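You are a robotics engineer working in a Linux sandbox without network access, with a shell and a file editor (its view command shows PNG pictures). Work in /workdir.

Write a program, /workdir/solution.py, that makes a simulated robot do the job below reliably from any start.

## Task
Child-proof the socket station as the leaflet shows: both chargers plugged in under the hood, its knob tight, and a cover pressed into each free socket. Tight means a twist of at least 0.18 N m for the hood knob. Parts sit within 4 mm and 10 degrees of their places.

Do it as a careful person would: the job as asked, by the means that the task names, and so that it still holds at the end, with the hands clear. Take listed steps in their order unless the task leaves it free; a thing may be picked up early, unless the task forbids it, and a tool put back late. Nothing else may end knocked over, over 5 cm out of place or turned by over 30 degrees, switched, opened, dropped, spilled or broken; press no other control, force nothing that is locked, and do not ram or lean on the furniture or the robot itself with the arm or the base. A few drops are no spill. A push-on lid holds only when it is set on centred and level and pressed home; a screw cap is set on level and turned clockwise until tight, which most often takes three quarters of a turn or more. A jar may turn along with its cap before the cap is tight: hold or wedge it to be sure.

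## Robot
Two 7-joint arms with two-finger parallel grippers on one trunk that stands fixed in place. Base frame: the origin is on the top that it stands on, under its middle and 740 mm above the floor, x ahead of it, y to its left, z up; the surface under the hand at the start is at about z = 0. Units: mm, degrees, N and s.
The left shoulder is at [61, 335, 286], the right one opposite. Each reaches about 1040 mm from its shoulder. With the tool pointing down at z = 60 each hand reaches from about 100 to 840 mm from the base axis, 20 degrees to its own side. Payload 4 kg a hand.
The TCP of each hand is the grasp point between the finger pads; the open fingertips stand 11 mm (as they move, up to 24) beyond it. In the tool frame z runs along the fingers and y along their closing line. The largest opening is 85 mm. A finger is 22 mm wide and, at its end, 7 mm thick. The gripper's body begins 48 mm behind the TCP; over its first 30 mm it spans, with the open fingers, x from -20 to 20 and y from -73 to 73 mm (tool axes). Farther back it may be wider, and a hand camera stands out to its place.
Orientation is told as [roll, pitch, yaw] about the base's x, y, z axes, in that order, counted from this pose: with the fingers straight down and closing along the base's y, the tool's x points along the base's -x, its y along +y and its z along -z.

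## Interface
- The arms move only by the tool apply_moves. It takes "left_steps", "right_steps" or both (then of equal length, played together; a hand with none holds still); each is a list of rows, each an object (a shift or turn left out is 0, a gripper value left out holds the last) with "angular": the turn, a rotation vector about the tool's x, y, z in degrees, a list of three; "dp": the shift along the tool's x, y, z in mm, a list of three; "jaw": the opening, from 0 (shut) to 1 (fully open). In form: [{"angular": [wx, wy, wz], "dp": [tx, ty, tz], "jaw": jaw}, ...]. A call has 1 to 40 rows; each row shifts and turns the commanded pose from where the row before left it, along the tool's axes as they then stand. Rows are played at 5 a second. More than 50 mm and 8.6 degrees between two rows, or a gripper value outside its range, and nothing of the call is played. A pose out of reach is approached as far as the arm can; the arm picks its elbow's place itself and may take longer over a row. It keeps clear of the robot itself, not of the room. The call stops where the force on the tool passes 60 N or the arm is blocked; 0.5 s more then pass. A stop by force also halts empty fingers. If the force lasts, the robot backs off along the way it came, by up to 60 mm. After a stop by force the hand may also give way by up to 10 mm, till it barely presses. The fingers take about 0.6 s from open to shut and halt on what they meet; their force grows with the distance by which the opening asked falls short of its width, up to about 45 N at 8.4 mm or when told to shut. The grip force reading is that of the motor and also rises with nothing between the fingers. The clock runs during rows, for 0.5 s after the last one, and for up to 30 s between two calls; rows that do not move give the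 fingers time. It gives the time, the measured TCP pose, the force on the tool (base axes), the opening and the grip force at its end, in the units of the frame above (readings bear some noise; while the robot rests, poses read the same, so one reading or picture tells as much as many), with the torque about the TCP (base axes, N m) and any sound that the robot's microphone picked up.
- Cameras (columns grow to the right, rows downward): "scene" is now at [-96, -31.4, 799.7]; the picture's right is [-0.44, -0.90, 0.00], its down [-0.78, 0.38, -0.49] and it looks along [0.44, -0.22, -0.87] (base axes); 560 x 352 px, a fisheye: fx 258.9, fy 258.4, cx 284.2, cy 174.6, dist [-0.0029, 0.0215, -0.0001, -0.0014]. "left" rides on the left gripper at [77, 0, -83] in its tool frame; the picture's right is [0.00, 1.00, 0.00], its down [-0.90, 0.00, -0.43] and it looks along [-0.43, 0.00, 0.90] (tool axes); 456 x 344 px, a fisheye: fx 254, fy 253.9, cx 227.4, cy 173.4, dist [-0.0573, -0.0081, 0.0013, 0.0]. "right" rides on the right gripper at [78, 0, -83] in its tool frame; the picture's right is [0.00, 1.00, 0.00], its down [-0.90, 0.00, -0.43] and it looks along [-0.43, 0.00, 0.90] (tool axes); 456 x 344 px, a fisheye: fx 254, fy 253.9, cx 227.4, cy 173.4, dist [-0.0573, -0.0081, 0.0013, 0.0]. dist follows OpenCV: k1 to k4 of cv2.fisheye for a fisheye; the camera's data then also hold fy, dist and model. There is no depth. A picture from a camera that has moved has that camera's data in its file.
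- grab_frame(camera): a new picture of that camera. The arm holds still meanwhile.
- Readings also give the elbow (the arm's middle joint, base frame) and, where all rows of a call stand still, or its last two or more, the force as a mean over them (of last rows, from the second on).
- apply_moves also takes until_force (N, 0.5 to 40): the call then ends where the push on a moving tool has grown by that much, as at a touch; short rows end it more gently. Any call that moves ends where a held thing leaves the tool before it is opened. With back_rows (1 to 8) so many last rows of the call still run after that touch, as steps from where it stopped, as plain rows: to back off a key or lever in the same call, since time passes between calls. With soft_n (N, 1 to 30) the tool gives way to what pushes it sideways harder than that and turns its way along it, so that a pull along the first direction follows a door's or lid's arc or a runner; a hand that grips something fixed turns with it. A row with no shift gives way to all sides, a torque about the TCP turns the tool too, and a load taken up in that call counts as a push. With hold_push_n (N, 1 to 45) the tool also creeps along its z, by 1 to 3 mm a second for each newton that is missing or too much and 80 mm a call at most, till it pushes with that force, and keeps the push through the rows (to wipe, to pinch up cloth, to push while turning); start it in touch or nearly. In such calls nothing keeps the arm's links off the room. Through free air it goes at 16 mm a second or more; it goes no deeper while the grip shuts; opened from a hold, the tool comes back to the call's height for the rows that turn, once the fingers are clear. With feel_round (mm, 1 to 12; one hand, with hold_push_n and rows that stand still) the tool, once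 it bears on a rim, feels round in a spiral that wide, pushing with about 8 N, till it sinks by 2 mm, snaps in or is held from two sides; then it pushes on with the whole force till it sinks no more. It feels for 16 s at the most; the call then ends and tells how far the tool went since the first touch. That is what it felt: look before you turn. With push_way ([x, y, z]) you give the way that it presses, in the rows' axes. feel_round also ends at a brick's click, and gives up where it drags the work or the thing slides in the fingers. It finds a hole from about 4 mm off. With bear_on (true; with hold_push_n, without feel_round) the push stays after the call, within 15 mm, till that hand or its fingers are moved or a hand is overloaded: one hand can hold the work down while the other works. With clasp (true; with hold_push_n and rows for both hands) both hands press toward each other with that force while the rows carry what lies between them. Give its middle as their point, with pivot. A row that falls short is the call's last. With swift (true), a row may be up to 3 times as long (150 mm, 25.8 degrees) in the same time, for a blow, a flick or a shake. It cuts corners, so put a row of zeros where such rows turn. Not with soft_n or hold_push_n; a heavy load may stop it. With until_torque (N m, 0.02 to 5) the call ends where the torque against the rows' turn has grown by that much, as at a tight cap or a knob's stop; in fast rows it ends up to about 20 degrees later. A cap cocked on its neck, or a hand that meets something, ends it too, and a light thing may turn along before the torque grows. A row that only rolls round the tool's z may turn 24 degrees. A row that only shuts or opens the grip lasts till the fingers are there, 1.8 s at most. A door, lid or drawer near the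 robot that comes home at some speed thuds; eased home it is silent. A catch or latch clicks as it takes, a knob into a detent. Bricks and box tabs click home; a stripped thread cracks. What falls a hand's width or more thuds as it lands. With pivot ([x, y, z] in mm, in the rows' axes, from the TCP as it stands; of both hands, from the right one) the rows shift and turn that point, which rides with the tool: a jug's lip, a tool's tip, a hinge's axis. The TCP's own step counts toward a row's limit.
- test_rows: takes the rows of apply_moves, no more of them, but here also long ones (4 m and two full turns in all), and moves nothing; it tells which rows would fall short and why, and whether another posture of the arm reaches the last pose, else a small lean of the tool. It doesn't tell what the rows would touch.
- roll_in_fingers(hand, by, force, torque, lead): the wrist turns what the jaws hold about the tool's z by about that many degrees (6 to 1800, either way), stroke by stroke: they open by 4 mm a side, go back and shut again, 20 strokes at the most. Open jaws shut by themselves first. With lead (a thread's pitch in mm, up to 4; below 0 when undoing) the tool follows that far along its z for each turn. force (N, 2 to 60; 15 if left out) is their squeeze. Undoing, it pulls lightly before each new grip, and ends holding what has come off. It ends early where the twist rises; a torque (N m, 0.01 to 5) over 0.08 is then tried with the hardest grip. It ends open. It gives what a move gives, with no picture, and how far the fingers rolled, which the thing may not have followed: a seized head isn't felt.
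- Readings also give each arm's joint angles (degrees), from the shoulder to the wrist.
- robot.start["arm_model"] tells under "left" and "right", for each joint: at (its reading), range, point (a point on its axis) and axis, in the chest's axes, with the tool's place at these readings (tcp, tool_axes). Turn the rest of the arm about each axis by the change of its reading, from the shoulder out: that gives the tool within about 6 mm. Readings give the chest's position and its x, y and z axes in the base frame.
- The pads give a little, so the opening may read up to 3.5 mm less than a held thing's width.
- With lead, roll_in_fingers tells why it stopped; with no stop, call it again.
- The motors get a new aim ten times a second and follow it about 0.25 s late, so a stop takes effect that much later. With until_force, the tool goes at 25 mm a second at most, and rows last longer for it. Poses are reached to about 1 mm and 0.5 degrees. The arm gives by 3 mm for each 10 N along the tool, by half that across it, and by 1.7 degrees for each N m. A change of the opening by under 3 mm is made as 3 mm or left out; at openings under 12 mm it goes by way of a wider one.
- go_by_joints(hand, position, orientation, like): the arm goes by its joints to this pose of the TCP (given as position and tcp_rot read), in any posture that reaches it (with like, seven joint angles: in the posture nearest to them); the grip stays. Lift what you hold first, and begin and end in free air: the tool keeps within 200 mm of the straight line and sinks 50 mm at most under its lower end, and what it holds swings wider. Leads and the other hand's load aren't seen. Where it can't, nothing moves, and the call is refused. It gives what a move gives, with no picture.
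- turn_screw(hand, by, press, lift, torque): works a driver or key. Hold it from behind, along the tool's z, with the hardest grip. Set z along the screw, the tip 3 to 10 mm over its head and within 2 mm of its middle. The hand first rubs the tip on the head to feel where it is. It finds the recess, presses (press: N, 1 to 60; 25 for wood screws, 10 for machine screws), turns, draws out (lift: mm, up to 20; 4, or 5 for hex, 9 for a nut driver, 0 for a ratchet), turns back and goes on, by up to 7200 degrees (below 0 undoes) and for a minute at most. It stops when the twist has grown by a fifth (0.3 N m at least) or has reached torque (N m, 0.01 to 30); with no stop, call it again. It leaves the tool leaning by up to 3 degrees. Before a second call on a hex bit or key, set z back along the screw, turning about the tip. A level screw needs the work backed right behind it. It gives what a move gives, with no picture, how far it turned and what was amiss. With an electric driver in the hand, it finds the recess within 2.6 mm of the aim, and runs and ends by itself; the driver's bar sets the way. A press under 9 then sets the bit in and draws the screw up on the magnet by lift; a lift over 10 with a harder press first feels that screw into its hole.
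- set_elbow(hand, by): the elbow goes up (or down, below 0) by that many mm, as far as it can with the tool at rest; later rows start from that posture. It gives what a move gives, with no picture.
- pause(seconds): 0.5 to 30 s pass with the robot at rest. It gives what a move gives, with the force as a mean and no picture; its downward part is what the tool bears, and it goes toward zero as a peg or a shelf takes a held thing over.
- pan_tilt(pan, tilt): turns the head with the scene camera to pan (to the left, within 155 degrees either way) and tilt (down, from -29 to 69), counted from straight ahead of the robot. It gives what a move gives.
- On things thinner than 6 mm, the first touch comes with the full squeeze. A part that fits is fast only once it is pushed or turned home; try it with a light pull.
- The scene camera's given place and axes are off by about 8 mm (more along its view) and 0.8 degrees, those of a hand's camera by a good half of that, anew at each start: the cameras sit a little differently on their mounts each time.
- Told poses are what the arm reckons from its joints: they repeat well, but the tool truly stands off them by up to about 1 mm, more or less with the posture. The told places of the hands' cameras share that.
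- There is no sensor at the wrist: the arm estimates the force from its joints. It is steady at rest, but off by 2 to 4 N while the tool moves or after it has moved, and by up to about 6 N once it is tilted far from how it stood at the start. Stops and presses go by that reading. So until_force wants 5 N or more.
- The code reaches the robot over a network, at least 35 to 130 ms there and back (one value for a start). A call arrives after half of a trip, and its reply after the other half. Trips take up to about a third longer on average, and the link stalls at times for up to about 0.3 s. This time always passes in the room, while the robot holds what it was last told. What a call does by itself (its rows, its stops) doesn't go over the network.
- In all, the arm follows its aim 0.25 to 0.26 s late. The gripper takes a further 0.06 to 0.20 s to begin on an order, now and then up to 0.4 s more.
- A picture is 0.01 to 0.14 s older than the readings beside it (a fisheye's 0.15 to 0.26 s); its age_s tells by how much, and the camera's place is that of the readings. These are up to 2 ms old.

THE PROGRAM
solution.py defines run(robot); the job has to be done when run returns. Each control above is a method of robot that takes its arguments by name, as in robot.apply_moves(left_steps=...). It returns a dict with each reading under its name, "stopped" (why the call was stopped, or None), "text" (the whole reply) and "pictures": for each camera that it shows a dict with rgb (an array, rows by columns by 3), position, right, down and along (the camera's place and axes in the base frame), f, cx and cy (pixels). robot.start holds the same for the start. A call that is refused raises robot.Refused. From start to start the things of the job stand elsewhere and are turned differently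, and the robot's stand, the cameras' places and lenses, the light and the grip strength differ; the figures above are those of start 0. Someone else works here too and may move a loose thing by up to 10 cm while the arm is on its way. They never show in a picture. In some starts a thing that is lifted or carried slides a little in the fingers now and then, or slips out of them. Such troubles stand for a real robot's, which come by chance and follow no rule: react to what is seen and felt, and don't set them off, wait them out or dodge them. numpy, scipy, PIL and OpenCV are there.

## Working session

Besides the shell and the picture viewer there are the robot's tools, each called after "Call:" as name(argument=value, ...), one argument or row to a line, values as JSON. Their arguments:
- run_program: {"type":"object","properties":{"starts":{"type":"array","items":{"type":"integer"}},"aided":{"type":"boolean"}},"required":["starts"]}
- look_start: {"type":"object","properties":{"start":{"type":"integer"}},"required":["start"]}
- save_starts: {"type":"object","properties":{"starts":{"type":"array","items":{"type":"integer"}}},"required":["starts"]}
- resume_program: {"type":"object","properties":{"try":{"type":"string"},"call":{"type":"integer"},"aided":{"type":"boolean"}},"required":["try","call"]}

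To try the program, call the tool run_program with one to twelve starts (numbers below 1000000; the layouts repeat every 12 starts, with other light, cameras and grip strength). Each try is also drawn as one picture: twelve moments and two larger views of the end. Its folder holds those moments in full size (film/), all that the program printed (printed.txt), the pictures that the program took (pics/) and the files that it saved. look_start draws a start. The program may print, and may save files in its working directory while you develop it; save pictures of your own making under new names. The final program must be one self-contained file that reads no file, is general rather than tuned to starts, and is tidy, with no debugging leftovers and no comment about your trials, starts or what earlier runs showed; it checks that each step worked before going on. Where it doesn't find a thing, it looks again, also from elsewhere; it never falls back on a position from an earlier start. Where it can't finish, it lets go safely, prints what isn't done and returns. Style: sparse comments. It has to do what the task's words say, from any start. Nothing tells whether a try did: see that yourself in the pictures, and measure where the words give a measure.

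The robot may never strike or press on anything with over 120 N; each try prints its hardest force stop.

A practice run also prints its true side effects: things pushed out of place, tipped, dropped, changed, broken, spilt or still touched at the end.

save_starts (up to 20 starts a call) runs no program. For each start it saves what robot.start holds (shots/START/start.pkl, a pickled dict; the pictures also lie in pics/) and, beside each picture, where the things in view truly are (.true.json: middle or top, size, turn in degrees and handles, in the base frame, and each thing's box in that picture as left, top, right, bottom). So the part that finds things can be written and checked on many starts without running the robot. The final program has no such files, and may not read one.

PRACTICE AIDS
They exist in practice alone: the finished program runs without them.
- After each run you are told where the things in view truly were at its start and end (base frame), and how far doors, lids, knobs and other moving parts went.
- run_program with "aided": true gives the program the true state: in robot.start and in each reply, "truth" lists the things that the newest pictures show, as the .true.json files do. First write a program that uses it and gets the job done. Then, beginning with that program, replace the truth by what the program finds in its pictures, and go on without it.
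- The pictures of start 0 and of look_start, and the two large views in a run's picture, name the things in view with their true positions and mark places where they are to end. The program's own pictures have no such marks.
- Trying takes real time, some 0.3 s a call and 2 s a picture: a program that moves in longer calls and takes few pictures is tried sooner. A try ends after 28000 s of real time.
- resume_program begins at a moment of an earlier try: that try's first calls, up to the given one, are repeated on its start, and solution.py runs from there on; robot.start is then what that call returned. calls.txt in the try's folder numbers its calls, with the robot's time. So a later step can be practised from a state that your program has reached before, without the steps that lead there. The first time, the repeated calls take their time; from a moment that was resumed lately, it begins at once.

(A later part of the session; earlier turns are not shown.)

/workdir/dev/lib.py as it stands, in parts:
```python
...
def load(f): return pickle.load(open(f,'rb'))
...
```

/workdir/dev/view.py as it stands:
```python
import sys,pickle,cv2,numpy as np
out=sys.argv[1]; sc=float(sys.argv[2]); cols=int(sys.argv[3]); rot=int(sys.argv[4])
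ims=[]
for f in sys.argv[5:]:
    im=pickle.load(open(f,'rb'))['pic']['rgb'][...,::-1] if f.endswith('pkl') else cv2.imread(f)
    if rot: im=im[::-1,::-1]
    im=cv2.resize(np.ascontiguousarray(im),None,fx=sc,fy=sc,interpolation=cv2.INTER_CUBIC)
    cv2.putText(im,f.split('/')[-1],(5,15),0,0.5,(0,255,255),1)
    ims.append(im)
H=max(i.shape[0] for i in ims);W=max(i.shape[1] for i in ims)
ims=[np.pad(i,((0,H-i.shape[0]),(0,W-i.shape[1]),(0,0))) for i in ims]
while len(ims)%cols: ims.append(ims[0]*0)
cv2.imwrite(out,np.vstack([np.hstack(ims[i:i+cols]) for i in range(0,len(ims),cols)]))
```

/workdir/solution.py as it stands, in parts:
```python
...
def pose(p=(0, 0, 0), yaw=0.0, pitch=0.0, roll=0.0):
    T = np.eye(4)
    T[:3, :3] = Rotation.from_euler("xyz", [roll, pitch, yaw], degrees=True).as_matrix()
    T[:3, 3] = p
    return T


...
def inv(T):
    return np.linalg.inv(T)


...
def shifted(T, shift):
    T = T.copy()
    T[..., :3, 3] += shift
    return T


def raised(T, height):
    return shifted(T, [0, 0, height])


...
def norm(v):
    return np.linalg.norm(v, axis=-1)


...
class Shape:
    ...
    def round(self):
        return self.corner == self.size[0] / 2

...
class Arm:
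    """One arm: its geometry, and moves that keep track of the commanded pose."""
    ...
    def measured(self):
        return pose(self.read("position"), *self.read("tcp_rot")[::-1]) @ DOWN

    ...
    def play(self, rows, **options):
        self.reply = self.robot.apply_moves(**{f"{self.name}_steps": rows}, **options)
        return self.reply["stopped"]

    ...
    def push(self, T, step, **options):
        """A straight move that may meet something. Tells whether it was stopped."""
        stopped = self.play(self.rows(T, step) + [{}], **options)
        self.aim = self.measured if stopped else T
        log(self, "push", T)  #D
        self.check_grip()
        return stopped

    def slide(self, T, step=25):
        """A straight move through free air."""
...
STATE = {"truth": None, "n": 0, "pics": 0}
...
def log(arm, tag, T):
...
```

Call:
run_program(
  starts=[0],
  aided=true,
)

```text
start 0: the program ran to its end; ended at 505 s after 301 calls; force stops 0; side effects: none; picture: runs/012_start0/film.png
truly, at the start (base frame, mm): charger hood middle [371.0, 318.0, 25.0], turned -106.0 degrees; wall charger middle [343.0, 223.0, 34.0], turned -82.0 degrees; wall charger middle [287.0, 215.0, 34.0], turned -82.0 degrees; socket cover middle [232.0, 208.0, 21.0], turned -82.0 degrees; socket cover middle [176.0, 200.0, 21.0], turned -82.0 degrees; socket cover middle [306.0, -402.0, 21.0], turned -123.0 degrees; socket cover middle [259.0, -372.0, 21.0], turned -123.0 degrees; socket cover middle [212.0, -341.0, 21.0], turned -123.0 degrees; socket cover middle [165.0, -310.0, 21.0], turned -123.0 degrees; hood knob middle [77.0, 180.0, 9.0], turned 156.0 degrees; socket leaflet middle [557.0, -97.0, 133.0], turned -85.0 degrees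; plug rail middle [260.0, 212.0, 11.0], turned -82.0 degrees; plug rail middle [236.0, -356.0, 11.0], turned -123.0 degrees
truly, at the end (base frame, mm): charger hood middle [371.0, 318.0, 25.0], turned -106.0 degrees; wall charger middle [300.0, 123.0, 46.0], turned 0.0 degrees; wall charger middle [240.0, 123.0, 46.0], turned -180.0 degrees; socket cover middle [300.0, -180.0, 33.0], turned 0.0 degrees; socket cover middle [300.0, 55.0, 33.0], turned 0.0 degrees; socket cover middle [252.0, 48.0, 48.0], turned -137.0 degrees; socket cover middle [240.0, -240.0, 33.0], turned -180.0 degrees; socket cover middle [300.0, -240.0, 33.0], turned 0.0 degrees; socket cover middle [240.0, -180.0, 33.0], turned 180.0 degrees; hood knob middle [77.0, 180.0, 9.0], turned 156.0 degrees; plug rail middle [260.0, 211.0, 11.0], turned -82.0 degrees; socket leaflet middle [557.0, -97.0, 133.0], turned -85.0 degrees
5 q [-1. 68.  3.]
#282 477s push l [ 239. -180.   65.   -0.  -12.  105.] err [ 0.2 -0.7  6.1] [0.1 0.1 0. ] F [0. 0. 1.] w 32.5 q [-1. 68.  3.] stopped in row 10 (left hand): the force on the tool changed by as much as was asked; the commanded pose now lies on the row's line, as far along as the tool got
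#283 479s push l [ 239. -180.   50.   -0.  -12.  105.] err [ 0.3 -0.9 15.5] [ 0.1  0.1 -0.1] F [-3.  7. 28.] w 32.5 q [-1. 68.  3.]
#284 480s push l [ 239. -180.   46.   -0.  -12.  105.] err [ 0.5 -1.1 15.5] [0.1 0.2 0. ] F [-3.  7. 28.] w 32.5 q [-1. 69.  3.] heard: snap
#285 482s push l [ 239. -180.   61.   -0.  -12.  105.] err [ 0.5 -1.1  0. ] [0.1 0.2 0. ] F [ 0. -4.  1.] w 32.5 q [-1. 69.  3.]
#286 483s jaw l [ 239. -180.   61.   -0.  -12.  105.] err [ 0.4  0.1 -0.1] [ 0.2 -0.3  0. ] F [ 0. -1.  1.] w 44.8 q [-1. 68.  2.]
#287 484s push l [ 239. -180.  121.   -0.  -12.  105.] err [ 0.2 -0.2  0. ] [ 0.2 -0.2  0. ] F [ 1. -2. -0.] w 44.8 q [-2. 65.  3.]
#289 look l pic 52
   sits [ 0.41 -0.28 -0.28  0.    0.    0.  ] 0.82 | mine-true [ 0.2  0.2 -0.8] yaw 180.0 tilt 2
   plan cover [256.8   47.08] [240.29  55.55] [1000. 1001.]
Setback: a cover is out of reach.
#290 487s push l [ 239. -180.  161.   -0.  -12.  105.] err [ 0.  -0.5  0.2] [ 0.2 -0.2  0. ] F [-0. -2.  0.] w 44.8 q [-2. 62.  3.]
#291 489s swing l [265. -75. 231.   0.  -6. 113.] err [-0.   0.1  0.3] [-0.1  0.2 -0.1] F [ 0. -1.  0.] w 44.8 q [-2. 85.  4.]
#292 490s swing l [290.  30. 300.   0.   0. 120.] err [-0.5  0.6  0.2] [-0.1  0.1  0. ] F [-0. -0. -1.] w 44.8 q [ 1. 96.  8.]
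#293 494s swing l [430. 420. 500.   0.   0. 180.] err [0.  0.  0.4] [-0.2  0.1 -0.1] F [-0.  0. -0.] w 44.8 q [ 2. 57. 14.]
#297 500s swing l [290.  30. 300.   0.   0. 120.] err [-0.2 -0.2  0.2] [ 0.   0.2 -0.1] F [-0.  1.  1.] w 44.8 q [-2. 96.  7.]
#298 501s jaw l [290.  30. 300.   0.   0. 120.] err [ 0.  -0.1  0.2] [ 0.   0.2 -0.1] F [-0.  1.  1.] w 84.7 q [-2. 96.  7.]
#299 504s swing l [251.  70. 188.   0.  12. 105.] err [ 0.  -0.  -0.4] [-0.2  0.  -0.1] F [-1. -0. -1.] w 84.7 q [ -5. 128.  33.]
#301 look l pic 54
   stand cover [249.68  50.96  22.     0.     0.   150.57] 0.66 | mine-true [ -2.3   3.  -27.5] yaw -137.0 tilt 180
   rail (np.float32(0.09), array([205.43, 118.7 ]), np.float64(-152.9))
   loose [('cover', [257.0, 49.0]), ('hood', [372.0, 314.0]), ('knob', [77.0, 177.0])]
   plan cover [256.76  48.68] [240.29  55.55] [1000. 1001.]
Setback: a cover is out of reach.
Not finished: a cover is out of reach.
```

```bash
cd /workdir; grep -v -E ' (swing|look) [lr] ' runs/012_start0/printed.txt | sed -E 's/stopped in row ([0-9]+) \([a-z]+ hand\): the force on the tool changed.*/TOUCH/; s/ +/ /g' | cut -c1-175 | sed -n 1,150p
```

```text
 face 0.82 [ 264.49 -215.88] 30 8
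 face 0.71 [ 265.68 -202.77] 30 8
 face 0.78 [ 268.4 -201.04] 30 8
 face 0.69 [ 270.71 -201.4 ] 30 8
 face 0.66 [ 277.42 -212.19] 30 8
 mount [-1.38 -6.24 -6.22 0.23 0.6 -0.29] [ 269.81 -209.47 34. 0. 0. 0.11] 0.12149816727985296
 block 0.7 [270.14 89.32 34. 0. 0. 0.11] 34 8
 face 0.66 [272.8 83.89] 34 8
 face 0.56 [274.78 94.49] 34 8
 face 0.56 [273.66 95.68] 34 8
 face 0.56 [270.48 96.19] 34 8
 face 0.39 [263.33 89.14] 34 0
 face 0.63 [268.51 96.2 ] 34 8
 mount [-0.35 6.12 -3.45 -0.2 0.04 -0.56] [269.87 89.93 34. 0. 0. 0.72] 0.09390304979224595
 block 0.68 [ 269.8 -209.38 34. 0. 0. 0.54] 30 8
 stand cover [ 164.84 -309.48 22. 0. 0. 14.48] 0.96 | mine-true [-0.2 0.5 -0.5] yaw -123.0 tilt 0
 rail (np.float32(0.69), array([ 234.99, -355.15]), np.float64(57.0))
 stand cover [ 212. -340.31 22. 0. 0. 15.06] 0.98 | mine-true [ 0. 0.7 -0.5] yaw -123.0 tilt 0
 stand cover [ 259.11 -371.01 22. 0. 0. 105.32] 0.94 | mine-true [ 0.1 1. -0.5] yaw -123.0 tilt 0
 stand cover [ 305.28 -400.98 22. 0. 0. 102.94] 0.7 | mine-true [-0.7 1. -0.5] yaw -123.0 tilt 0
 stand cover [176.46 200.99 22. 0. 0. 164.62] 0.84 | mine-true [ 0.5 1. -0.5] yaw -82.0 tilt 0
 rail (np.float32(0.52), array([258.84, 213.24]), np.float64(-81.4))
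 stand cover [232.05 208.34 22. 0. 0. 139.47] 0.98 | mine-true [ 0.1 0.3 -0.5] yaw -82.0 tilt 0
 stand charger [287.79 216.3 22. 0. 0. 97.81] 0.96 | mine-true [ 0.8 1.3 -0.5] yaw -82.0 tilt 0
 stand charger [343.4 223.61 22. 0. 0. 97.44] 0.94 | mine-true [ 0.4 0.6 -0.5] yaw -82.0 tilt 0
 stand hood [372.34 320.03 0. 0. 0. 163.53] 0.78 | mine-true [1.3 2. 0. ] yaw -106.0 tilt 0
 stand knob [ 78.04 180.28 0. 0. 0. 27.28] 0.93 | mine-true [ 1. 0.3 -0. ] yaw 156.0 tilt 0
 loose [('cover', [165.0, -309.0]), ('cover', [212.0, -340.0]), ('cover', [259.0, -371.0]), ('cover', [305.0, -401.0]), ('cover', [176.0, 201.0]), ('cover', [232.0, 208.0]), (
 plan charger [343.4 223.61] [299.44 124.3 ] [1.46 2.36]
#68 154s jaw l [ 197. 179. 188. 0. 12. -105.] err [-0.1 -0.1 -0.1] [ 0.1 -0.1 -0.2] F [ 0. -2. -1.] w 43.1 q [ 3. 131. -141.]
 grip [-1.37 0. 37.03 0. -6. 0. ] 1.4624461113489495
 stand cover [176.12 200.17 22. 0. 0. 146.38] 0.98 | mine-true [ 0.1 0.2 -0.5] yaw -82.0 tilt 0
 rail (np.float32(0.45), array([259.28, 206.21]), np.float64(-84.6))
 stand cover [231.88 207.58 22. 0. 0. 149.96] 0.89 | mine-true [-0.1 -0.4 -0.5] yaw -82.0 tilt 0
 stand charger [288.08 214.77 22. 0. 0. 97.57] 0.89 | mine-true [ 1.1 -0.2 -0.5] yaw -82.0 tilt 0
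 stand charger [343.49 222.31 22. 0. 0. 97.73] 0.86 | mine-true [ 0.5 -0.7 -0.5] yaw -82.0 tilt 0
 stand hood [371.97 319.52 -0. 0. 0. 164.46] 0.88 | mine-true [1. 1.5 0. ] yaw -106.0 tilt 0
 stand knob [ 75.35 178.49 0. 0. 0. 169.09] 0.75 | mine-true [-1.6 -1.5 0. ] yaw 156.0 tilt 0
#73 168s push l [344. 221. 96. 0. -6. 98.] err [ 0. 0.5 -0.1] [0.2 0. 0.2] F [-1. -1. 1.] w 43.1 q [ -0. 127. 49.]
#74 170s push l [344. 221. 59. 0. -6. 98.] err [-0.2 -0.1 0.3] [0.2 0. 0.2] F [ 0. -1. 0.] w 43.1 q [ 1. 129. 47.]
 stand charger [343.61 222.63 22. 0. 0. 96.21] 0.89 | mine-true [ 0.6 -0.4 -0.5] yaw -82.0 tilt 0
#77 173s jaw l [344. 221. 59. 0. -6. 98.] err [-0.1 -0.1 0.5] [ 0.2 -0. -0.1] F [ 0. -1. 0.] w 34.0 q [ 1. 129. 47.]
#78 174s push l [344. 221. 83. 0. -6. 98.] err [ 0.2 -0.2 0.6] [ 0.2 0.1 -0.1] F [ 0. -2. -0.] w 34.0 q [ -0. 128. 48.]
#79 176s push l [344. 221. 119. 0. -6. 98.] err [-0.2 -0.3 0.5] [ 0.2 0.1 -0.1] F [-1. -1. -1.] w 34.0 q [ -1. 125. 49.]
 in hand [-0.62 -0.86 -0.56 0. 0.71 0. ] 0.77 [ 300.59 124.6 103.14 0.1 0.71 -179.99] | mine-true [ 0.4 0.6 -0.4] yaw 0.0 tilt 0
 face [0.05 0.15 0. 0. 0. 0.02] 6
#83 184s push l [ 302. 123. 93. 0. -7. -180.] err [ 0. 0.4 -0.2] [0. 0.1 0.2] F [ 0. -0. 0.] w 34.0 q [ 0. 123. -31.]
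#84 186s push l [ 302. 123. 76. 0. -7. -180.] err [ 0.1 -0.1 3.9] [0. 0. 0.2] F [-1. 1. 10.] w 34.0 q [ 0. 123. -30.]
#85 188s push l [ 302. 123. 61. 0. -7. -180.] err [-0.2 -0.3 12.7] [-0.1 0.4 0.2] F [-6. 2. 33.] w 34.0 q [ 0. 124. -30.] heard: snap
#86 189s push l [ 302. 123. 74. 0. -7. -180.] err [-0.2 -0.3 0. ] [-0.1 0.3 0.2] F [-1. -1. -0.] w 34.0 q [ 0. 124. -30.]
#87 190s jaw l [ 302. 123. 74. 0. -7. -180.] err [-0.2 -0.1 0. ] [-0.1 -0.2 0.2] F [-1. -0. 0.] w 42.8 q [ 0. 124. -30.]
#88 192s push l [ 302. 123. 134. 0. -7. -180.] err [-0.4 0.3 0.2] [-0.1 -0.1 0.2] F [-1. -0. -1.] w 42.8 q [ 1. 120. -32.]
 sits [ 0.21 -0.18 -0.34 0. 0. -0.25] 0.98 | mine-true [ 0.3 0.2 -0.8] yaw 0.0 tilt 0
 plan charger [288.08 214.77] [239.44 123.55] [2.23 1.02]
#94 205s jaw r [ 290. -30. 300. 0. 0. -120.] err [ 0. 0.2 -0.4] [ 0.1 0.1 -0. ] F [ 2. -1. 1.] w 43.5 q [-0. 96. 8.]
 grip [ 0. 0. 36.01 0. 0. 180. ] 0.01737591869842926
 stand cover [177.28 200.16 22. 0. 0. 50.1 ] 0.77 | mine-true [ 1.3 0.2 -0.5] yaw -82.0 tilt 0
 rail (np.float32(0.61), array([259.47, 212.65]), np.float64(98.6))
 stand cover [232.28 208.26 22. 0. 0. 48.23] 0.86 | mine-true [ 0.3 0.3 -0.5] yaw -82.0 tilt 0
 stand charger [287.77 216.24 22. 0. 0. 98.36] 0.92 | mine-true [ 0.8 1.2 -0.5] yaw -82.0 tilt 0
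 stand hood [374.22 319.62 0. 0. 0. 164.98] 0.6 | mine-true [3.2 1.6 0. ] yaw -106.0 tilt 0
 stand knob [ 78.27 178.19 0. 0. 0. 14.49] 0.95 | mine-true [ 1.3 -1.8 0. ] yaw 156.0 tilt 0
#100 211s push r [288. 216. 95. 0. 0. -82.] err [-0.5 -0. -0. ] [ 0.1 -0. -0. ] F [-1. 0. 1.] w 43.5 q [-1. 70. 31.]
#101 213s push r [288. 216. 58. 0. 0. -82.] err [-0.1 -0.4 0.3] [ 0.1 -0. -0. ] F [-2. 2. -0.] w 43.5 q [-1. 72. 31.]
 stand charger [287.62 216.51 22. 0. 0. 98.12] 0.7 | mine-true [ 0.6 1.5 -0.5] yaw -82.0 tilt 0
#104 216s jaw r [288. 216. 58. 0. 0. -82.] err [-0.1 -0.2 0.6] [ 0.1 -0. -0. ] F [-2. 2. 0.] w 34.0 q [-1. 72. 31.]
#105 217s push r [288. 216. 82. 0. 0. -82.] err [-0.2 0.1 0.3] [ 0.1 -0. -0. ] F [-1. 2. -1.] w 34.0 q [-1. 71. 31.]
#106 218s push r [288. 216. 118. 0. 0. -82.] err [-0.4 -0.4 0.3] [ 0.1 -0. -0. ] F [-0. 1. -1.] w 34.0 q [-1. 69. 31.]
#107 220s push r [288. 216. 160. 0. 0. -82.] err [-0.4 -0.6 0.3] [ 0.1 -0. -0. ] F [-1. 1. -1.] w 34.0 q [-2. 66. 30.]
#109 226s push r [ 239. 124. 141. 0. 0. -179.] err [ 0.5 0.3 -0.2] [-0.1 -0. 0. ] F [-1. 1. 1.] w 34.0 q [ 1. 92. -67.]
 in hand [-1.69 0.03 -1.02 -0. -0.4 -0. ] 0.78 [238.33 123.76 102.98 -0.1 -0.4 0.7 ] | mine-true [ 0.2 -0.2 -1.5] yaw -179.0 tilt 0
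 face [0.6 0.21 0. 0. 0. 0.01] 5
#112 229s push r [ 241. 124. 93. 0. -0. -179.] err [-0.7 -0.7 -0.1] [-0.1 -0.2 0. ] F [-1. 1. 2.] w 34.0 q [ 1. 95. -66.]
#113 232s push r [ 241. 124. 76. 0. -0. -179.] err [-0.1 -0.6 5.3] [-0.2 -0.2 0. ] F [-1. -2. 11.] w 34.0 q [ 1. 95. -66.]
#114 234s push r [ 241. 124. 61. 0. -0. -179.] err [ 0.2 -0.5 10.8] [-0.2 -0.2 0.1] F [-4. -7. 23.] w 34.0 q [ 1. 96. -66.] heard: snap
#115 235s push r [ 241. 124. 71. 0. -0. -179.] err [ 0. -0.6 -0.7] [-0.1 -0.2 0.1] F [-1. -0. 2.] w 34.0 q [ 1. 96. -66.]
#116 236s jaw r [ 241. 124. 71. 0. -0. -179.] err [ 0.1 -0.1 -0.4] [-0.1 -0.2 0.1] F [-0. 0. 0.] w 42.8 q [ 1. 96. -66.]
#117 238s push r [ 241. 124. 131. 0. -0. -179.] err [-0.2 -0.4 0.1] [-0.1 -0.2 0.1] F [-1. -0. -2.] w 42.8 q [ 1. 93. -66.]
 sits [-0.01 0.23 -2.67 0. 0. 0.85] 0.91 | mine-true [-0.6 0.8 -3.2] yaw -180.0 tilt 1
 plan cover [177.28 200.16] [300.29 56.31] [17.52 8.69]
#120 243s jaw r [ 241. 124. 131. 0. -0. -179.] err [-0.2 -0.5 -0.2] [-0.1 -0.2 0.1] F [-1. -0. -1.] w 45.6 q [ 1. 93. -66.]
 grip [ 0. 0.09 26.02 0. 6. 90. ] 8.693270586257235
 stand cover [176.84 201.01 22. 0. 0. 144.72] 0.84 | mine-true [ 0.8 1. -0.5] yaw -82.0 tilt 0
 rail (np.float32(0.57), array([258.61, 212.79]), np.float64(-81.8))
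 stand cover [231.96 208.98 22. 0. 0. 53.11] 1.0 | mine-true [-0. 1. -0.5] yaw -82.0 tilt 0
 stand knob [ 77.59 179.06 0. 0. 0. 8.92] 1.0 | mine-true [ 0.6 -0.9 0. ] yaw 156.0 tilt 0
#125 247s push r [ 177. 201. 70. 0. 6. -172.] err [ 0.4 -0.2 0.2] [-0. -0.2 0.1] F [-1. 1. 1.] w 45.6 q [ 1. 86. -77.]
#126 249s push r [ 177. 201. 48. 0. 6. -172.] err [-0.1 -0.1 -0.5] [-0. -0.2 0.1] F [-2. 1. 1.] w 45.6 q [ 1. 87. -77.]
 stand cover [176.7 201. 22. 0. 0. 98.22] 0.82 | mine-true [ 0.7 1. -0.5] yaw -82.0 tilt 0
#129 251s jaw r [ 177. 201. 48. 0. 6. -172.] err [-0.1 0.1 -0.2] [-0. -0.2 0.1] F [-2. 1. 1.] w 32.5 q [ 1. 87. -77.]
#130 253s push r [ 177. 201. 72. 0. 6. -172.] err [-0.1 0.3 0.2] [-0. -0.2 0.1] F [-1. -0. -2.] w 32.5 q [ 1. 86. -77.]
#131 254s push r [ 177. 201. 108. 0. 6. -172.] err [ 0. -0.3 0.1] [-0. -0.2 0.1] F [-0. 1. -1.] w 32.5 q [ 1. 84. -76.]
#132 255s push r [ 177. 201. 160. 0. 6. -172.] err [-0.6 0. -0.1] [-0. -0.2 0.1] F [-1. 1. 1.] w 32.5 q [ 0. 81. -76.]
#134 263s push r [300. 56. 115. 0. 6. -89.] err [ 0. 0.1 -0.3] [-0.2 -0. 0.1] F [-1. -0. 1.] w 32.5 q [ -2. 106. 37.]
 in hand [-0.34 -0.43 -0.57 0.01 -0. -0. ] 0.84 [ 300.83 56.92 88.43 0.01 0.2 -179.4 ] | mine-true [-0.2 0.9 -1.1] yaw 0.0 tilt 0
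 face [-0.24 0.04 0. 0. 0. 0.3 ] 4
#137 265s push r [300. 56. 81. 0. 6. -89.] err [-0.5 -0.3 -0.3] [-0.2 -0.1 -0.1] F [0. 0. 1.] w 32.5 q [ -3. 108. 37.]
#138 268s push r [300. 56. 64. 0. 6. -89.] err [ 0.1 -0.5 2.5] [-0.2 -0.1 -0.1] F [-2. -0. 7.] w 32.5 q [ -3. 109. 37.]
#139 270s push r [300. 56. 49. 0. 6. -89.] err [-0.1 -0.6 10.6] [-0.2 -0. -0. ] F [-4. -6. 25.] w 32.5 q [ -3. 109. 37.] heard: snap
#140 271s push r [300. 56. 60. 0. 6. -89.] err [-0.2 -0.6 0. ] [-0.2 -0. -0. ] F [-2. -0. 3.] w 32.5 q [ -3. 109. 37.]
#141 272s jaw r [300. 56. 60. 0. 6. -89.] err [-0.2 -0.6 -0.1] [-0.2 -0. -0. ] F [-1. -0. 2.] w 44.8 q [ -3. 109. 37.]
#142 274s push r [300. 56. 120. 0. 6. -89.] err [ 0.1 -0.1 -0.2] [-0.2 -0. -0. ] F [-0. 0. -0.] w 44.8 q [ -2. 106. 37.]
 sits [ 0.04 -0.39 -0.9 0. 0. -0. ] 0.92 | mine-true [ 0.3 0.9 -1.4] yaw 0.0 tilt 0
 plan cover [231.96 208.98] [ 299.75 -179.42] [13.63 8.84]
#145 278s jaw r [300. 56. 120. 0. 6. -89.] err [ 0. 0. -0.4] [-0.2 -0. -0. ] F [-0. 0. -0.] w 44.8 q [ -2. 106. 37.]
 grip [ 0. 0.09 26.02 0. -6. -90. ] 8.839505505355937
#146 279s push r [300. 56. 160. 0. 6. -89.] err [ 0.6 -0.4 -0.2] [-0.3 -0. -0. ] F [ 0. 0. -1.] w 44.8 q [ -2. 103. 37.]
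#148 286s push r [ 232. 209. 118. 0. -6. -172.] err [ 0.1 0. -0.5] [-0.1 0.1 0. ] F [-0. 2. 1.] w 44.8 q [ 0. 72. -58.]
 stand cover [232.03 208.65 22. 0. 0. 8.96] 0.93 | mine-true [ 0. 0.7 -0.5] yaw -82.0 tilt 0
 rail (np.float32(0.67), array([257.61, 212.22]), np.float64(98.5))
 stand hood [327.66 334.03 0. 0. 0. 81.23] 0.01 | mine-true [-43.3 16. 0. ] yaw -106.0 tilt 0
 stand knob [ 77.05 178.22 0. 0. 0. 7.72] 0.93 | mine-true [ 0. -1.8 0. ] yaw 156.0 tilt 0
#152 289s push r [ 232. 209. 70. 0. -6. -172.] err [-0.4 0.1 0.2] [-0.1 0.1 0.2] F [0. 0. 0.] w 44.8 q [ 0. 75. -58.]
#153 291s push r [ 232. 209. 48. 0. -6. -172.] err [-0.2 0. -0.2] [-0.1 0.1 0.2] F [-1. 1. 1.] w 44.8 q [ 0. 76. -57.]
 stand cover [232.49 208.43 22. 0. 0. -81.54] 0.91 | mine-true [ 0.5 0.4 -0.5] yaw -82.0 tilt 0
#156 293s jaw r [ 232. 209. 48. 0. -6. -172.] err [-0.1 0. 0.1] [-0.1 0.1 0.2] F [-1. 1. 2.] w 32.5 q [ 0. 76. -57.]
#157 295s push r [ 232. 209. 72. 0. -6. -172.] err [-0.1 -0.5 0.3] [-0.1 0.1 0.2] F [-1. 1. -1.] w 32.5 q [ 0. 75. -58.]
#158 296s push r [ 232. 209. 108. 0. -6. -172.] err [0.1 0.3 0.6] [-0.1 0.1 0.2] F [-1. 0. -2.] w 32.5 q [ 0. 73. -58.]
#159 297s push r [ 232. 209. 160. 0. -6. -172.] err [0.5 0.3 0. ] [-0.1 0.1 0.2] F [ 1. 1. -1.] w 32.5 q [ 0. 69. -59.]
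#162 305s push r [ 299. -180. 115. 0. -6. -90.] err [-0.2 0. -0.3] [-0. 0. -0.2] F [-2. 1. 0.] w 32.5 q [ -2. 129. 46.]
 in hand [ 0.15 -0.12 -1.16 0.45 -0. 0. ] 0.75 [ 299.69 -179.03 87.84 0.55 -0. 0.76] | mine-true [-0.3 1. -1.7] yaw 0.0 tilt 0
 face [0.33 0.02 0. 0. 0. 0.14] 5
#165 308s push r [ 300. -179. 82. 0. -6. -89.] err [-0.7 0. -0.6] [-0. 0. -0.1] F [-1. -1. 1.] w 32.5 q [ -1. 131. 43.]
#166 310s push r [ 300. -179. 65. 0. -6. -89.] err [ 0. -0.4 1.5] [-0. -0.1 -0.1] F [-2. -2. 7.] w 32.5 q [ -0. 132. 42.]
#167 312s push r [ 300. -179. 50. 0. -6. -89.] err [ 0.2 -0.6 9.7] [-0. 0.1 -0.1] F [-4. -2. 29.] w 32.5 q [ -0. 132. 42.] heard: snap
#168 314s push r [ 300. -179. 60. 0. -6. -89.] err [ 0.2 -0.6 0. ] [-0. 0. -0.1] F [-1. 1. 2.] w 32.5 q [ -0. 132. 42.]
#169 315s jaw r [ 300. -179. 60. 0. -6. -89.] err [ 0.2 -0.6 -0.1] [-0. 0. -0.1] F [-1. 1. 1.] w 44.8 q [ -0. 132. 42.]
#170 316s push r [ 300. -179. 120. 0. -6. -89.] err [-0.3 -0.8 -0.7] [-0. 0. -0.1] F [-0. 0. -0.] w 44.8 q [ -3. 128. 45.]
 sits [ 0.44 -0.13 -0.93 0. 0. -0. ] 0.95 | mine-true [-0. 0.8 -1.4] yaw 0.0 tilt 0
 plan cover [ 305.28 -400.98] [240.29 55.55] [14.18 9.7 ]
#173 320s jaw r [ 300. -179. 120. 0. -6. -89.] err [-0.3 -0.7 -0.6] [-0. 0. -0.1] F [-0. 0. -0.] w 44.8 q [ -3. 128. 45.]
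 grip [-0. -0.09 26.02 0. -6. 90. ] 9.695366985530992
 stand cover [ 163.59 -310.75 22. 0. 0. 145.41] 0.93 | mine-true [-1.4 -0.8 -0.5] yaw -123.0 tilt 0
 rail (np.float32(0.52), array([ 240.5 , -359.74]), np.float64(-122.6))
 stand cover [ 210.98 -340.94 22. 0. 0. 147.74] 0.94 | mine-true [-1. 0.1 -0.5] yaw -123.0 tilt 0
 stand cover [ 258.56 -371.36 22. 0. 0. 147.68] 0.87 | mine-true [-0.4 0.6 -0.5] yaw -123.0 tilt 0
 stand cover [ 305.83 -401.42 22. 0. 0. 9.12] 0.87 | mine-true [-0.2 0.6 -0.5] yaw -123.0 tilt 0
#178 326s push r [ 306. -401. 70. 0. -6. 147.] err [-0.7 0.3 -0.5] [ 0.1 -0. -0.1] F [1. 0. 1.] w 44.8 q [ 1. 134. -10.]
#179 328s push r [ 306. -401. 48. 0. -6. 147.] err [ 0.2 -0.2 0.2] [ 0.1 0.1 -0.1] F [-2. 0. 2.] w 44.8 q [ 1. 136. -10.]
 stand cover [ 305.81 -401.87 22. 0. 0. 57.41] 0.96 | mine-true [-0.2 0.1 -0.5] yaw -123.0 tilt 0
#182 331s jaw r [ 306. -401. 48. 0. -6. 147.] err [ 0.2 -0.2 0.3] [ 0.1 0.1 -0.1] F [-2. 0. 2.] w 32.5 q [ 1. 136. -10.]
#183 332s push r [ 306. -401. 72. 0. -6. 147.] err [-0. -0. 0.1] [ 0.1 0.1 -0.1] F [ 0. 0. -2.] w 31.9 q [ 1. 134. -10.]
#184 333s push r [ 306. -401. 108. 0. -6. 147.] err [-0. -0.1 0.5] [ 0.1 0.1 -0.1] F [ 0. -0. -2.] w 31.9 q [ 2. 132. -11.]
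 in hand [-0.18 -1.34 -1.13 -0.13 -0. -0. ] 0.78 [ 240.47 56.49 87.47 -0.13 0.1 -179.28] | mine-true [-0.5 1.5 -0. ] yaw -6.0 tilt 2
 face [-0.17 0.5 0. 0. 0. -0. ] 2
#189 341s push r [240. 55. 82. -0. -6. -89.] err [ 0.3 -0.2 -0.3] [-0.1 0.1 0. ] F [-1. 1. 0.] w 31.9 q [ 1. 103. 23.]
#190 343s push r [240. 55. 65. -0. -6. -89.] err [-0.5 0.3 10.1] [0. 0.1 0. ] F [0. 1. 2.] w 31.9 q [ 1. 103. 22.] TOUCH
#191 344s push r [240. 55. 96. -0. -6. -89.] err [ 0.8 -0.6 0.2] [0. 0. 0.] F [-1. 0. -2.] w 31.9 q [ 1. 102. 23.]
 in hand [ 0.01 0.24 -0.29 0.15 0. 0. ] 0.78 [ 240.02 55.31 88.68 0.12 0. -179.29] | mine-true [0. 1.3 0.2] yaw -6.0 tilt 2
 face [-0.33 0.3 0. 0. 0. -0.01] 2
```

```bash
cd /workdir; cat > dev/lg.sh <<'E'
#!/bin/sh
# lg.sh run from to : compact log between call numbers
awk -v a=$2 -v b=$3 '/^#[0-9]+/{n=substr($1,2)+0} n>=a&&n<=b' /workdir/runs/$1*/printed.txt | sed -E 's/stopped in row ([0-9]+) \([a-z]+ hand\): the force on the tool changed[^;]*;.*tool got/TOUCH/; s/ +/ /g; s/np.float[0-9]+//g; s/array//g; s/\[ /[/g' | cut -c1-${4:-200}
E
chmod +x dev/lg.sh; dev/lg.sh 012 191 226 | grep -v stand; cat runs/012_start0/calls.txt | sed -n 180,186p | cut -c1-200
```

```text
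#191 344s push r [240. 55. 96. -0. -6. -89.] err [0.8 -0.6 0.2] [0. 0. 0.] F [-1. 0. -2.] w 31.9 q [1. 102. 23.]
#192 346s swing r [240. 54. 116. -0. -6. -89.] err [0.1 -0. -0. ] [0. 0. 0.] F [-1. 1. -2.] w 31.9 q [0. 101. 23.]
#194 look r pic 37
 in hand [0.01 0.24 -0.29 0.15 0. 0. ] 0.78 [240.02 55.31 88.68 0.12 0. -179.29] | mine-true [0. 1.3 0.2] yaw -6.0 tilt 2
 face [-0.33 0.3 0. 0. 0. -0.01] 2
#195 348s push r [240. 55. 83. -0. -6. -89.] err [-0.1 -0.2 -0.5] [-0. -0.1 -0. ] F [-0. -0. -0.] w 31.9 q [0. 103. 22.]
#196 350s push r [240. 55. 66. -0. -6. -89.] err [-0.5 0.4 9.5] [-0. -0.1 -0. ] F [-2. 1. 2.] w 31.9 q [0. 103. 22.] TOUCH
#197 351s push r [240. 55. 97. -0. -6. -89.] err [0.6 -0.8 0.1] [-0. -0.1 -0. ] F [-1. 1. 0.] w 31.9 q [-0. 102. 22.]
#198 353s swing r [240. 55. 117. -0. -6. -89.] err [0.1 0.3 -0.3] [0. -0.1 0. ] F [-0. 1. -1.] w 0.0 q [-0. 101. 22.] stopped (right hand): the held thing left the tool; the commanded pose is now the 
Setback: the cover slipped out of the fingers.
#199 354s push r [240. 55. 156. -0. -6. -89.] err [-0.5 0.1 0.2] [0. 0. 0.] F [-1. 1. -3.] w 0.0 q [-1. 98. 22.]
#200 356s swing r [290. -30. 300. 0. 0. -120.] err [-0.2 -0.1 0.2] [0.2 0.2 0.1] F [-0. 1. -0.] w 0.0 q [0. 96. 8.]
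#201 359s swing r [430. -420. 500. 0. 0. 180.] err [0.1 0.2 -0.4] [0.2 -0.2 -0.1] F [2. 2. -1.] w 0.0 q [1. 57. 14.]
#205 365s swing l [290. 30. 300. 0. 0. 120.] err [-0.8 0.2 0.4] [0. 0.1 -0. ] F [0. -0. -0.] w 42.8 q [-1. 96. 7.]
#206 366s jaw l [290. 30. 300. 0. 0. 120.] err [-0.6 0.3 0.5] [0. 0.1 -0. ] F [0. -0. 0.] w 84.7 q [-1. 96. 8.]
#207 368s swing l [251. -142. 244. 0. 6. 105.] err [-0.6 -0.6 -0.1] [0.2 -0.2 -0.2] F [-1. 0. 0.] w 84.7 q [1. 85. 8.]
#208 370s swing l [213. -313. 188. 0. 12. 90.] err [-0.1 -0.8 -1. ] [-0.1 -0.1 -0.1] F [-2. 0. -1.] w 84.7 q [-2. 62. 15.]
#210 look l pic 39
 rail ((0.71), ([234.67, -355.27]), (56.7))
#211 374s swing l [232. -122. 188. 0. 12. 97.] err [0.5 0.1 0. ] [-0. -0.1 0. ] F [-1. 1. -1.] w 84.7 q [-3. 102. 18.]
#212 376s swing l [251. 68. 188. 0. 12. 105.] err [-0.2 0.7 0.3] [0.1 0.1 -0.2] F [-0. -0. 0.] w 84.7 q [-2. 128. 32.]
#214 look l pic 40
 rail ((0.09), ([280.07, 131.92]), (166.8))
 loose [('cover', [257.0, 47.0]), ('hood', [373.0, 314.0]), ('knob', [76.0, 178.0]), ('cover', [165.0, -309.0]), ('cover', [212.0, -340.0]), ('cover', [259.0, -371.0])]
 plan cover [211.88 -339.9 ] [299.86 -239.42] [8.82 19.18]
#215 380s jaw l [251. 68. 188. 0. 12. 105.] err [-0.2 0.3 0. ] [0.1 -0. -0.2] F [-0. 0. -0.] w 44.8 q [-2. 128. 32.]
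 grip [0. 0.09 26.02 0. 6. 90. ] 8.823254002399256
#216 383s swing l [231. -136. 153. 3. 7. 125.] err [-0.5 0.3 -0.7] [0.3 -0.1 0.2] F [-0. 1. -0.] w 44.8 q [-1. 98. -13.]
 blocked it found no way there; nothing moved
 grip [0.07 0.07 26.02 0. 6. 45. ] 9.742775464888618
#218 386s swing l [212. -340. 118. -0. 6. 102.] err [-0.5 0. 0.2] [0.2 -0.1 -0.2] F [-1. -0. -1.] w 44.8 q [-2. 49. -0.]
#220 look l pic 41
 rail ((0.58), ([234.58, -356.66]), (57.0))
#222 389s push l [212. -340. 70. 0. 6. 102.] err [-0. 0.6 -0.3] [0.2 0. 0.1] F [-0. -0. -1.] w 44.8 q [-1. 52. 0.]
#223 390s push l [212. -340. 48. 0. 6. 102.] err [0.1 0.3 -0.4] [0.2 0. 0. ] F [-0. 1. 0.] w 44.8 q [-1. 53. 0.]
#225 look l pic 42
#226 393s jaw l [212. -340. 48. 0. 6. 102.] err [0.2 0.2 -0. ] [0.2 0. 0. ] F [0. 1. 0.] w 31.9 q [-1. 53. 0.]
180 329.3 s pause
181 329.4 s grab_frame
182 330.6 s apply_moves
183 332.2 s apply_moves
184 333.4 s apply_moves
185 336.5 s go_by_joints
186 338.7 s go_by_joints
```

```bash
cd /workdir; dev/lg.sh 012 226 290 170 | grep -E 'in hand|sits|grip|jaw|TOUCH|snap|face'; R=runs/012_start0; python3 dev/view.py dev/v1.png 1 3 1 $R/p035.pkl $R/p036.pkl $R/p037.pkl $R/p040.pkl $R/p054.pkl $R/p018.pkl
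```

```text
#226 393s jaw l [212. -340. 48. 0. 6. 102.] err [0.2 0.2 -0. ] [0.2 0. 0. ] F [0. 1. 0.] w 31.9 q [-1. 53. 0.]
 in hand [-0.66 -0.84 -0.4 0.07 -0.07 0. ] 0.74 [300.77 -238.38 88.3 0.14 -0. -179.89] | mine-true [-0.2 0.6 -0.2] yaw 0.0 tilt 0
 face [-0.2 -0.06 0. 0. 0. -0.01] 4
#235 411s push l [299. -241. 45. -0. 6. -135.] err [-0.2 -0. 14.2] [-0.2 -0.2 -0.1] F [-4. 6. 21.] w 31.9 q [2. 61. -117.] heard: snap
#237 413s jaw l [299. -241. 60. -0. 6. -135.] err [-0.3 0.2 0. ] [-0.1 -0.1 -0.1] F [0. -1. -1.] w 44.8 q [2. 60. -117.]
 sits [-0.2 -0.26 -0.22 0. 0. 0. ] 0.83 | mine-true [-0.3 0.3 -0.7] yaw 0.0 tilt 0
#241 418s jaw l [299. -241. 120. -0. 6. -135.] err [-0.7 0.4 -0.4] [-0.1 -0.1 -0.1] F [-2. -1. -0.] w 44.8 q [2. 57. -116.]
 grip [-0. 0.33 26.78 0. 12. 90. ] 10.364566324812309
#250 430s jaw l [259. -371. 49. 0. 12. 147.] err [-0.1 -0.1 0.2] [0.1 -0.1 0.1] F [-0. 0. -1.] w 32.5 q [-0. 43. -48.]
 in hand [0.95 1.17 -0.19 0.05 -0. 0. ] 0.82 [240.55 -238.68 89.01 0.16 0.1 0.15] | mine-true [0.5 0.3 -0.5] yaw -180.0 tilt 0
 face [0.08 0.22 0. 0. 0. -0. ] 2
#260 446s push l [239. -240. 42. -0. 12. 90.] err [0.3 -0.5 19. ] [-0.1 0.4 0. ] F [-4. 12. 30.] w 32.5 q [-2. 86. 23.] heard: snap
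#262 449s jaw l [239. -240. 61. -0. 12. 90.] err [0.1 -0.1 0.5] [-0.1 -0.3 0. ] F [-1. -0. 0.] w 44.8 q [-2. 86. 22.]
 sits [0.1 0.19 -1.11 0. 0. 0. ] 0.79 | mine-true [-0. 0.7 -1.6] yaw -180.0 tilt 2
#266 453s jaw l [239. -240. 121. -0. 12. 90.] err [0.4 -0.1 0.7] [-0. -0.1 0. ] F [-1. -0. -1.] w 44.8 q [-2. 83. 22.]
 grip [-0.08 0.32 26.78 0. -12. -75. ] 10.444250789864393
#275 465s jaw l [166. -310. 49. 0. -12. 162.] err [-0.3 0.2 0.1] [0.1 -0. -0. ] F [-0. -0. 1.] w 32.5 q [0. 44. -55.]
 in hand [-0.87 -1.17 -0.01 -0.09 -0.02 0. ] 0.8 [240.63 -177.98 89.19 -0.02 0.1 -179.94] | mine-true [0.6 0. -0.3] yaw 180.0 tilt 0
 face [0.33 0.21 0. 0. 0. -0.01] 2
#282 477s push l [239. -180. 65. -0. -12. 105.] err [0.2 -0.7 6.1] [0.1 0.1 0. ] F [0. 0. 1.] w 32.5 q [-1. 68. 3.] TOUCH
#284 480s push l [239. -180. 46. -0. -12. 105.] err [0.5 -1.1 15.5] [0.1 0.2 0. ] F [-3. 7. 28.] w 32.5 q [-1. 69. 3.] heard: snap
#286 483s jaw l [239. -180. 61. -0. -12. 105.] err [0.4 0.1 -0.1] [0.2 -0.3 0. ] F [0. -1. 1.] w 44.8 q [-1. 68. 2.]
 sits [0.41 -0.28 -0.28 0. 0. 0. ] 0.82 | mine-true [0.2 0.2 -0.8] yaw 180.0 tilt 2
```

View /workdir/dev/v1.png

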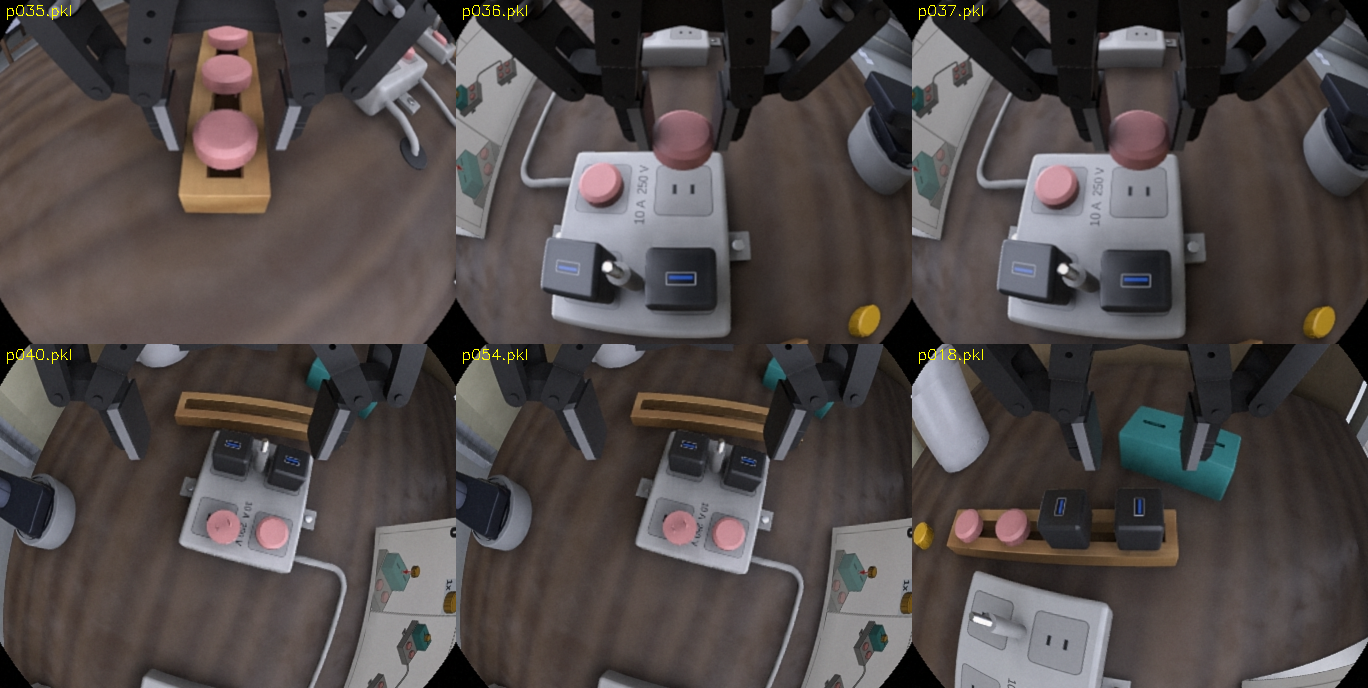

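```bash
cd /workdir; cat > dev/expA.py <<'E'
def tr(robot,h,tag,name='cover'):
    r=robot.pause(seconds=0.5); t=robot.grab_frame(camera=h)['truth']
    p=np.array(r[h+'_position']); t=min((x for x in t if name in x['name']),key=lambda x:norm(np.array(x['centre'])-p))
    print(tag,r['time'],'w',r[h+'_width'],r[h+'_gripper_force'],'rel',(np.array(t['centre'])-p).round(1),t['yaw'],t['tilt'],r[h+'_tcp_rot'])
def run(robot):
    STATE['n']=0
    robot.start['arm_model']=robot.start.get('arm_model')
    h='right'
    def rows(dp,n,**k): 
        r=robot.apply_moves(right_steps=[{'dp':[d/n for d in dp],**k}]*n+[{}]); 
        if r['stopped']: print(r['stopped'])
    tr(robot,h,'closed')
    robot.pause(seconds=3); tr(robot,h,'waited')
    for i in range(4): rows([-0.6,0,-6],1); tr(robot,h,'lift')
    for i in range(6): robot.pause(seconds=5); tr(robot,h,'hold')
    for i in range(6):
        rows([0,0,-100],4); rows([0,0,100],4); tr(robot,h,'moved')
E
cat src/*.py dev/expA.py > solution.py
```

```text
(no output)
```

Call:
resume_program(
  try="012_start0",
  call=182,
  aided=true,
)

```text
start 0: the program ran to its end; ended at 411 s after 59 calls; force stops 0; side effects: none; picture: runs/013_start0/film.png
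truly, at the start (base frame, mm): charger hood middle [371.0, 318.0, 25.0], turned -106.0 degrees; wall charger middle [343.0, 223.0, 34.0], turned -82.0 degrees; wall charger middle [287.0, 215.0, 34.0], turned -82.0 degrees; socket cover middle [232.0, 208.0, 21.0], turned -82.0 degrees; socket cover middle [176.0, 200.0, 21.0], turned -82.0 degrees; socket cover middle [306.0, -402.0, 21.0], turned -123.0 degrees; socket cover middle [259.0, -372.0, 21.0], turned -123.0 degrees; socket cover middle [212.0, -341.0, 21.0], turned -123.0 degrees; socket cover middle [165.0, -310.0, 21.0], turned -123.0 degrees; hood knob middle [77.0, 180.0, 9.0], turned 156.0 degrees; socket leaflet middle [557.0, -97.0, 133.0], turned -85.0 degrees; plug rail middle [260.0, 212.0, 11.0], turned -82.0 degrees; plug rail middle [236.0, -356.0, 11.0], turned -123.0 degrees
truly, at the end (base frame, mm): charger hood middle [371.0, 318.0, 25.0], turned -106.0 degrees; wall charger middle [300.0, 123.0, 46.0], turned 0.0 degrees; wall charger middle [240.0, 123.0, 46.0], turned -180.0 degrees; socket cover middle [300.0, -180.0, 33.0], turned 0.0 degrees; socket cover middle [300.0, 55.0, 33.0], turned 0.0 degrees; socket cover middle [237.0, -305.0, 14.0], turned -75.0 degrees; socket cover middle [259.0, -372.0, 21.0], turned -123.0 degrees; socket cover middle [212.0, -341.0, 21.0], turned -123.0 degrees; socket cover middle [165.0, -310.0, 21.0], turned -123.0 degrees; hood knob middle [77.0, 180.0, 9.0], turned 156.0 degrees; plug rail middle [236.0, -356.0, 11.0], turned -123.0 degrees; cell cover middle [320.0, -655.0, 12.0], turned -90.0 degrees; cell cover middle [250.0, -655.0, 12.0], turned -90.0 degrees; lamp shade middle [378.0, -750.0, 56.0], turned 180.0 degrees; peg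 block middle [350.0, -750.0, 12.0], turned -90.0 degrees; cell rest middle [225.0, -750.0, 6.0], turned -90.0 degrees
closed 331.7 w 32.5 44.4 rel [ -0.1   0.4 -27.3] -123.0 0 [-0.1, -5.9, 147.5]
waited 336.4 w 32.5 45.1 rel [ -0.1   0.4 -27.3] -123.0 0 [-0.1, -5.9, 147.5]
lift 338.5 w 32.5 44.6 rel [ -0.2  -0.3 -27.7] -123.0 0 [-0.1, -5.9, 147.5]
lift 340.7 w 32.5 45.1 rel [ -0.1  -0.5 -27.8] -123.0 0 [-0.1, -5.9, 147.5]
lift 342.8 w 31.9 44.4 rel [ -0.5   0.5 -29.7] -130.0 2 [-0.1, -5.9, 147.5]
lift 344.9 w 31.9 45.0 rel [ -0.5   0.4 -30. ] -130.0 2 [-0.1, -5.9, 147.5]
hold 351.7 w 31.9 44.8 rel [ -0.6   0.4 -30. ] -130.0 2 [-0.1, -5.9, 147.5]
hold 358.4 w 31.9 45.2 rel [ -0.6   0.4 -30. ] -130.0 2 [-0.1, -5.9, 147.5]
hold 365.1 w 31.9 44.8 rel [ -0.6   0.4 -30. ] -130.0 2 [-0.1, -5.9, 147.5]
hold 371.9 w 31.9 45.1 rel [ -0.6   0.4 -30. ] -130.0 2 [-0.1, -5.9, 147.5]
hold 378.6 w 31.9 44.6 rel [ -0.6   0.4 -30. ] -130.0 2 [-0.1, -5.9, 147.5]
hold 385.3 w 31.9 44.8 rel [ -0.6   0.4 -30. ] -130.0 2 [-0.1, -5.9, 147.5]
moved 389.6 w 31.9 45.5 rel [ -0.8   0.5 -29. ] -130.0 2 [-0.1, -5.9, 147.5]
moved 394.0 w 31.9 44.4 rel [ -0.9   0.3 -29.3] -130.0 2 [-0.1, -5.9, 147.5]
moved 398.3 w 31.9 44.7 rel [ -0.3  -0.3 -29.3] -130.0 2 [-0.1, -5.9, 147.5]
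moved 402.6 w 31.9 45.3 rel [ -0.1   0.5 -30. ] -130.0 2 [-0.1, -5.9, 147.5]
stopped in row 5 (right hand): the held thing left the tool; the commanded pose is now the measured one
moved 406.8 w 0.0 35.7 rel [-47.7  30.3 -51.4] -123.0 0 [-0.1, -5.9, 147.5]
moved 411.1 w 0.0 35.9 rel [-47.9  30.  -51.6] -123.0 0 [-0.1, -5.9, 147.5]
```

```bash
cd /workdir; cat > dev/expA.py <<'E'
import pickle
def run(robot):
    st=pickle.load(open('/workdir/shots/0/start.pkl','rb'))
    robot.start.update({k:st[k] for k in ('arm_model',)})
    a=Arm(robot,'right'); T0=a.aim.copy()
    part=pose([240.3,55.8,49])
    def turned(d,dz,dx=0,dy=0): return shifted(part@pose(yaw=d)@inv(part)@T0,[dx,dy,dz])
    def truth():
        t=robot.grab_frame(camera='right')['truth']; print([(x['centre'],x['yaw'],x['tilt']) for x in t if 'cover' in x['name'] and abs(x['centre'][0]-240)<9 and abs(x['centre'][1]-55)<9])
    for d in (0,-4,-8,0,4,8):
        a.push(turned(d,-4),2); print(d,a.measured[2,3]-T0[2,3])
        if a.measured[2,3]-T0[2,3]<-1.5: break
    truth()
    for d,dx,dy in ((0,0,0),(6,2,-1.5),(2,-2,1.5),(12,0,2.5),(-6,0,0)):
        a.push(raised(a.aim,12),3); a.slide(turned(d,4,dx,dy)); a.push(turned(d,-3,dx,dy),1,until_force=6)
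        a.play([{}]*3,hold_push_n=12,feel_round=3.5,push_way=(-a.aim[2,:3]).tolist()); a.aim=a.measured; log(a,'feel',T0); print(a.reply['text'][-400:]); truth()
        a.push(raised(a.aim,12),3); print('after',a.measured[:3,3]-a.aim[:3,3]); a.aim=a.measured
E
cat src/*.py dev/expA.py > solution.py
```

```text
(no output)
```

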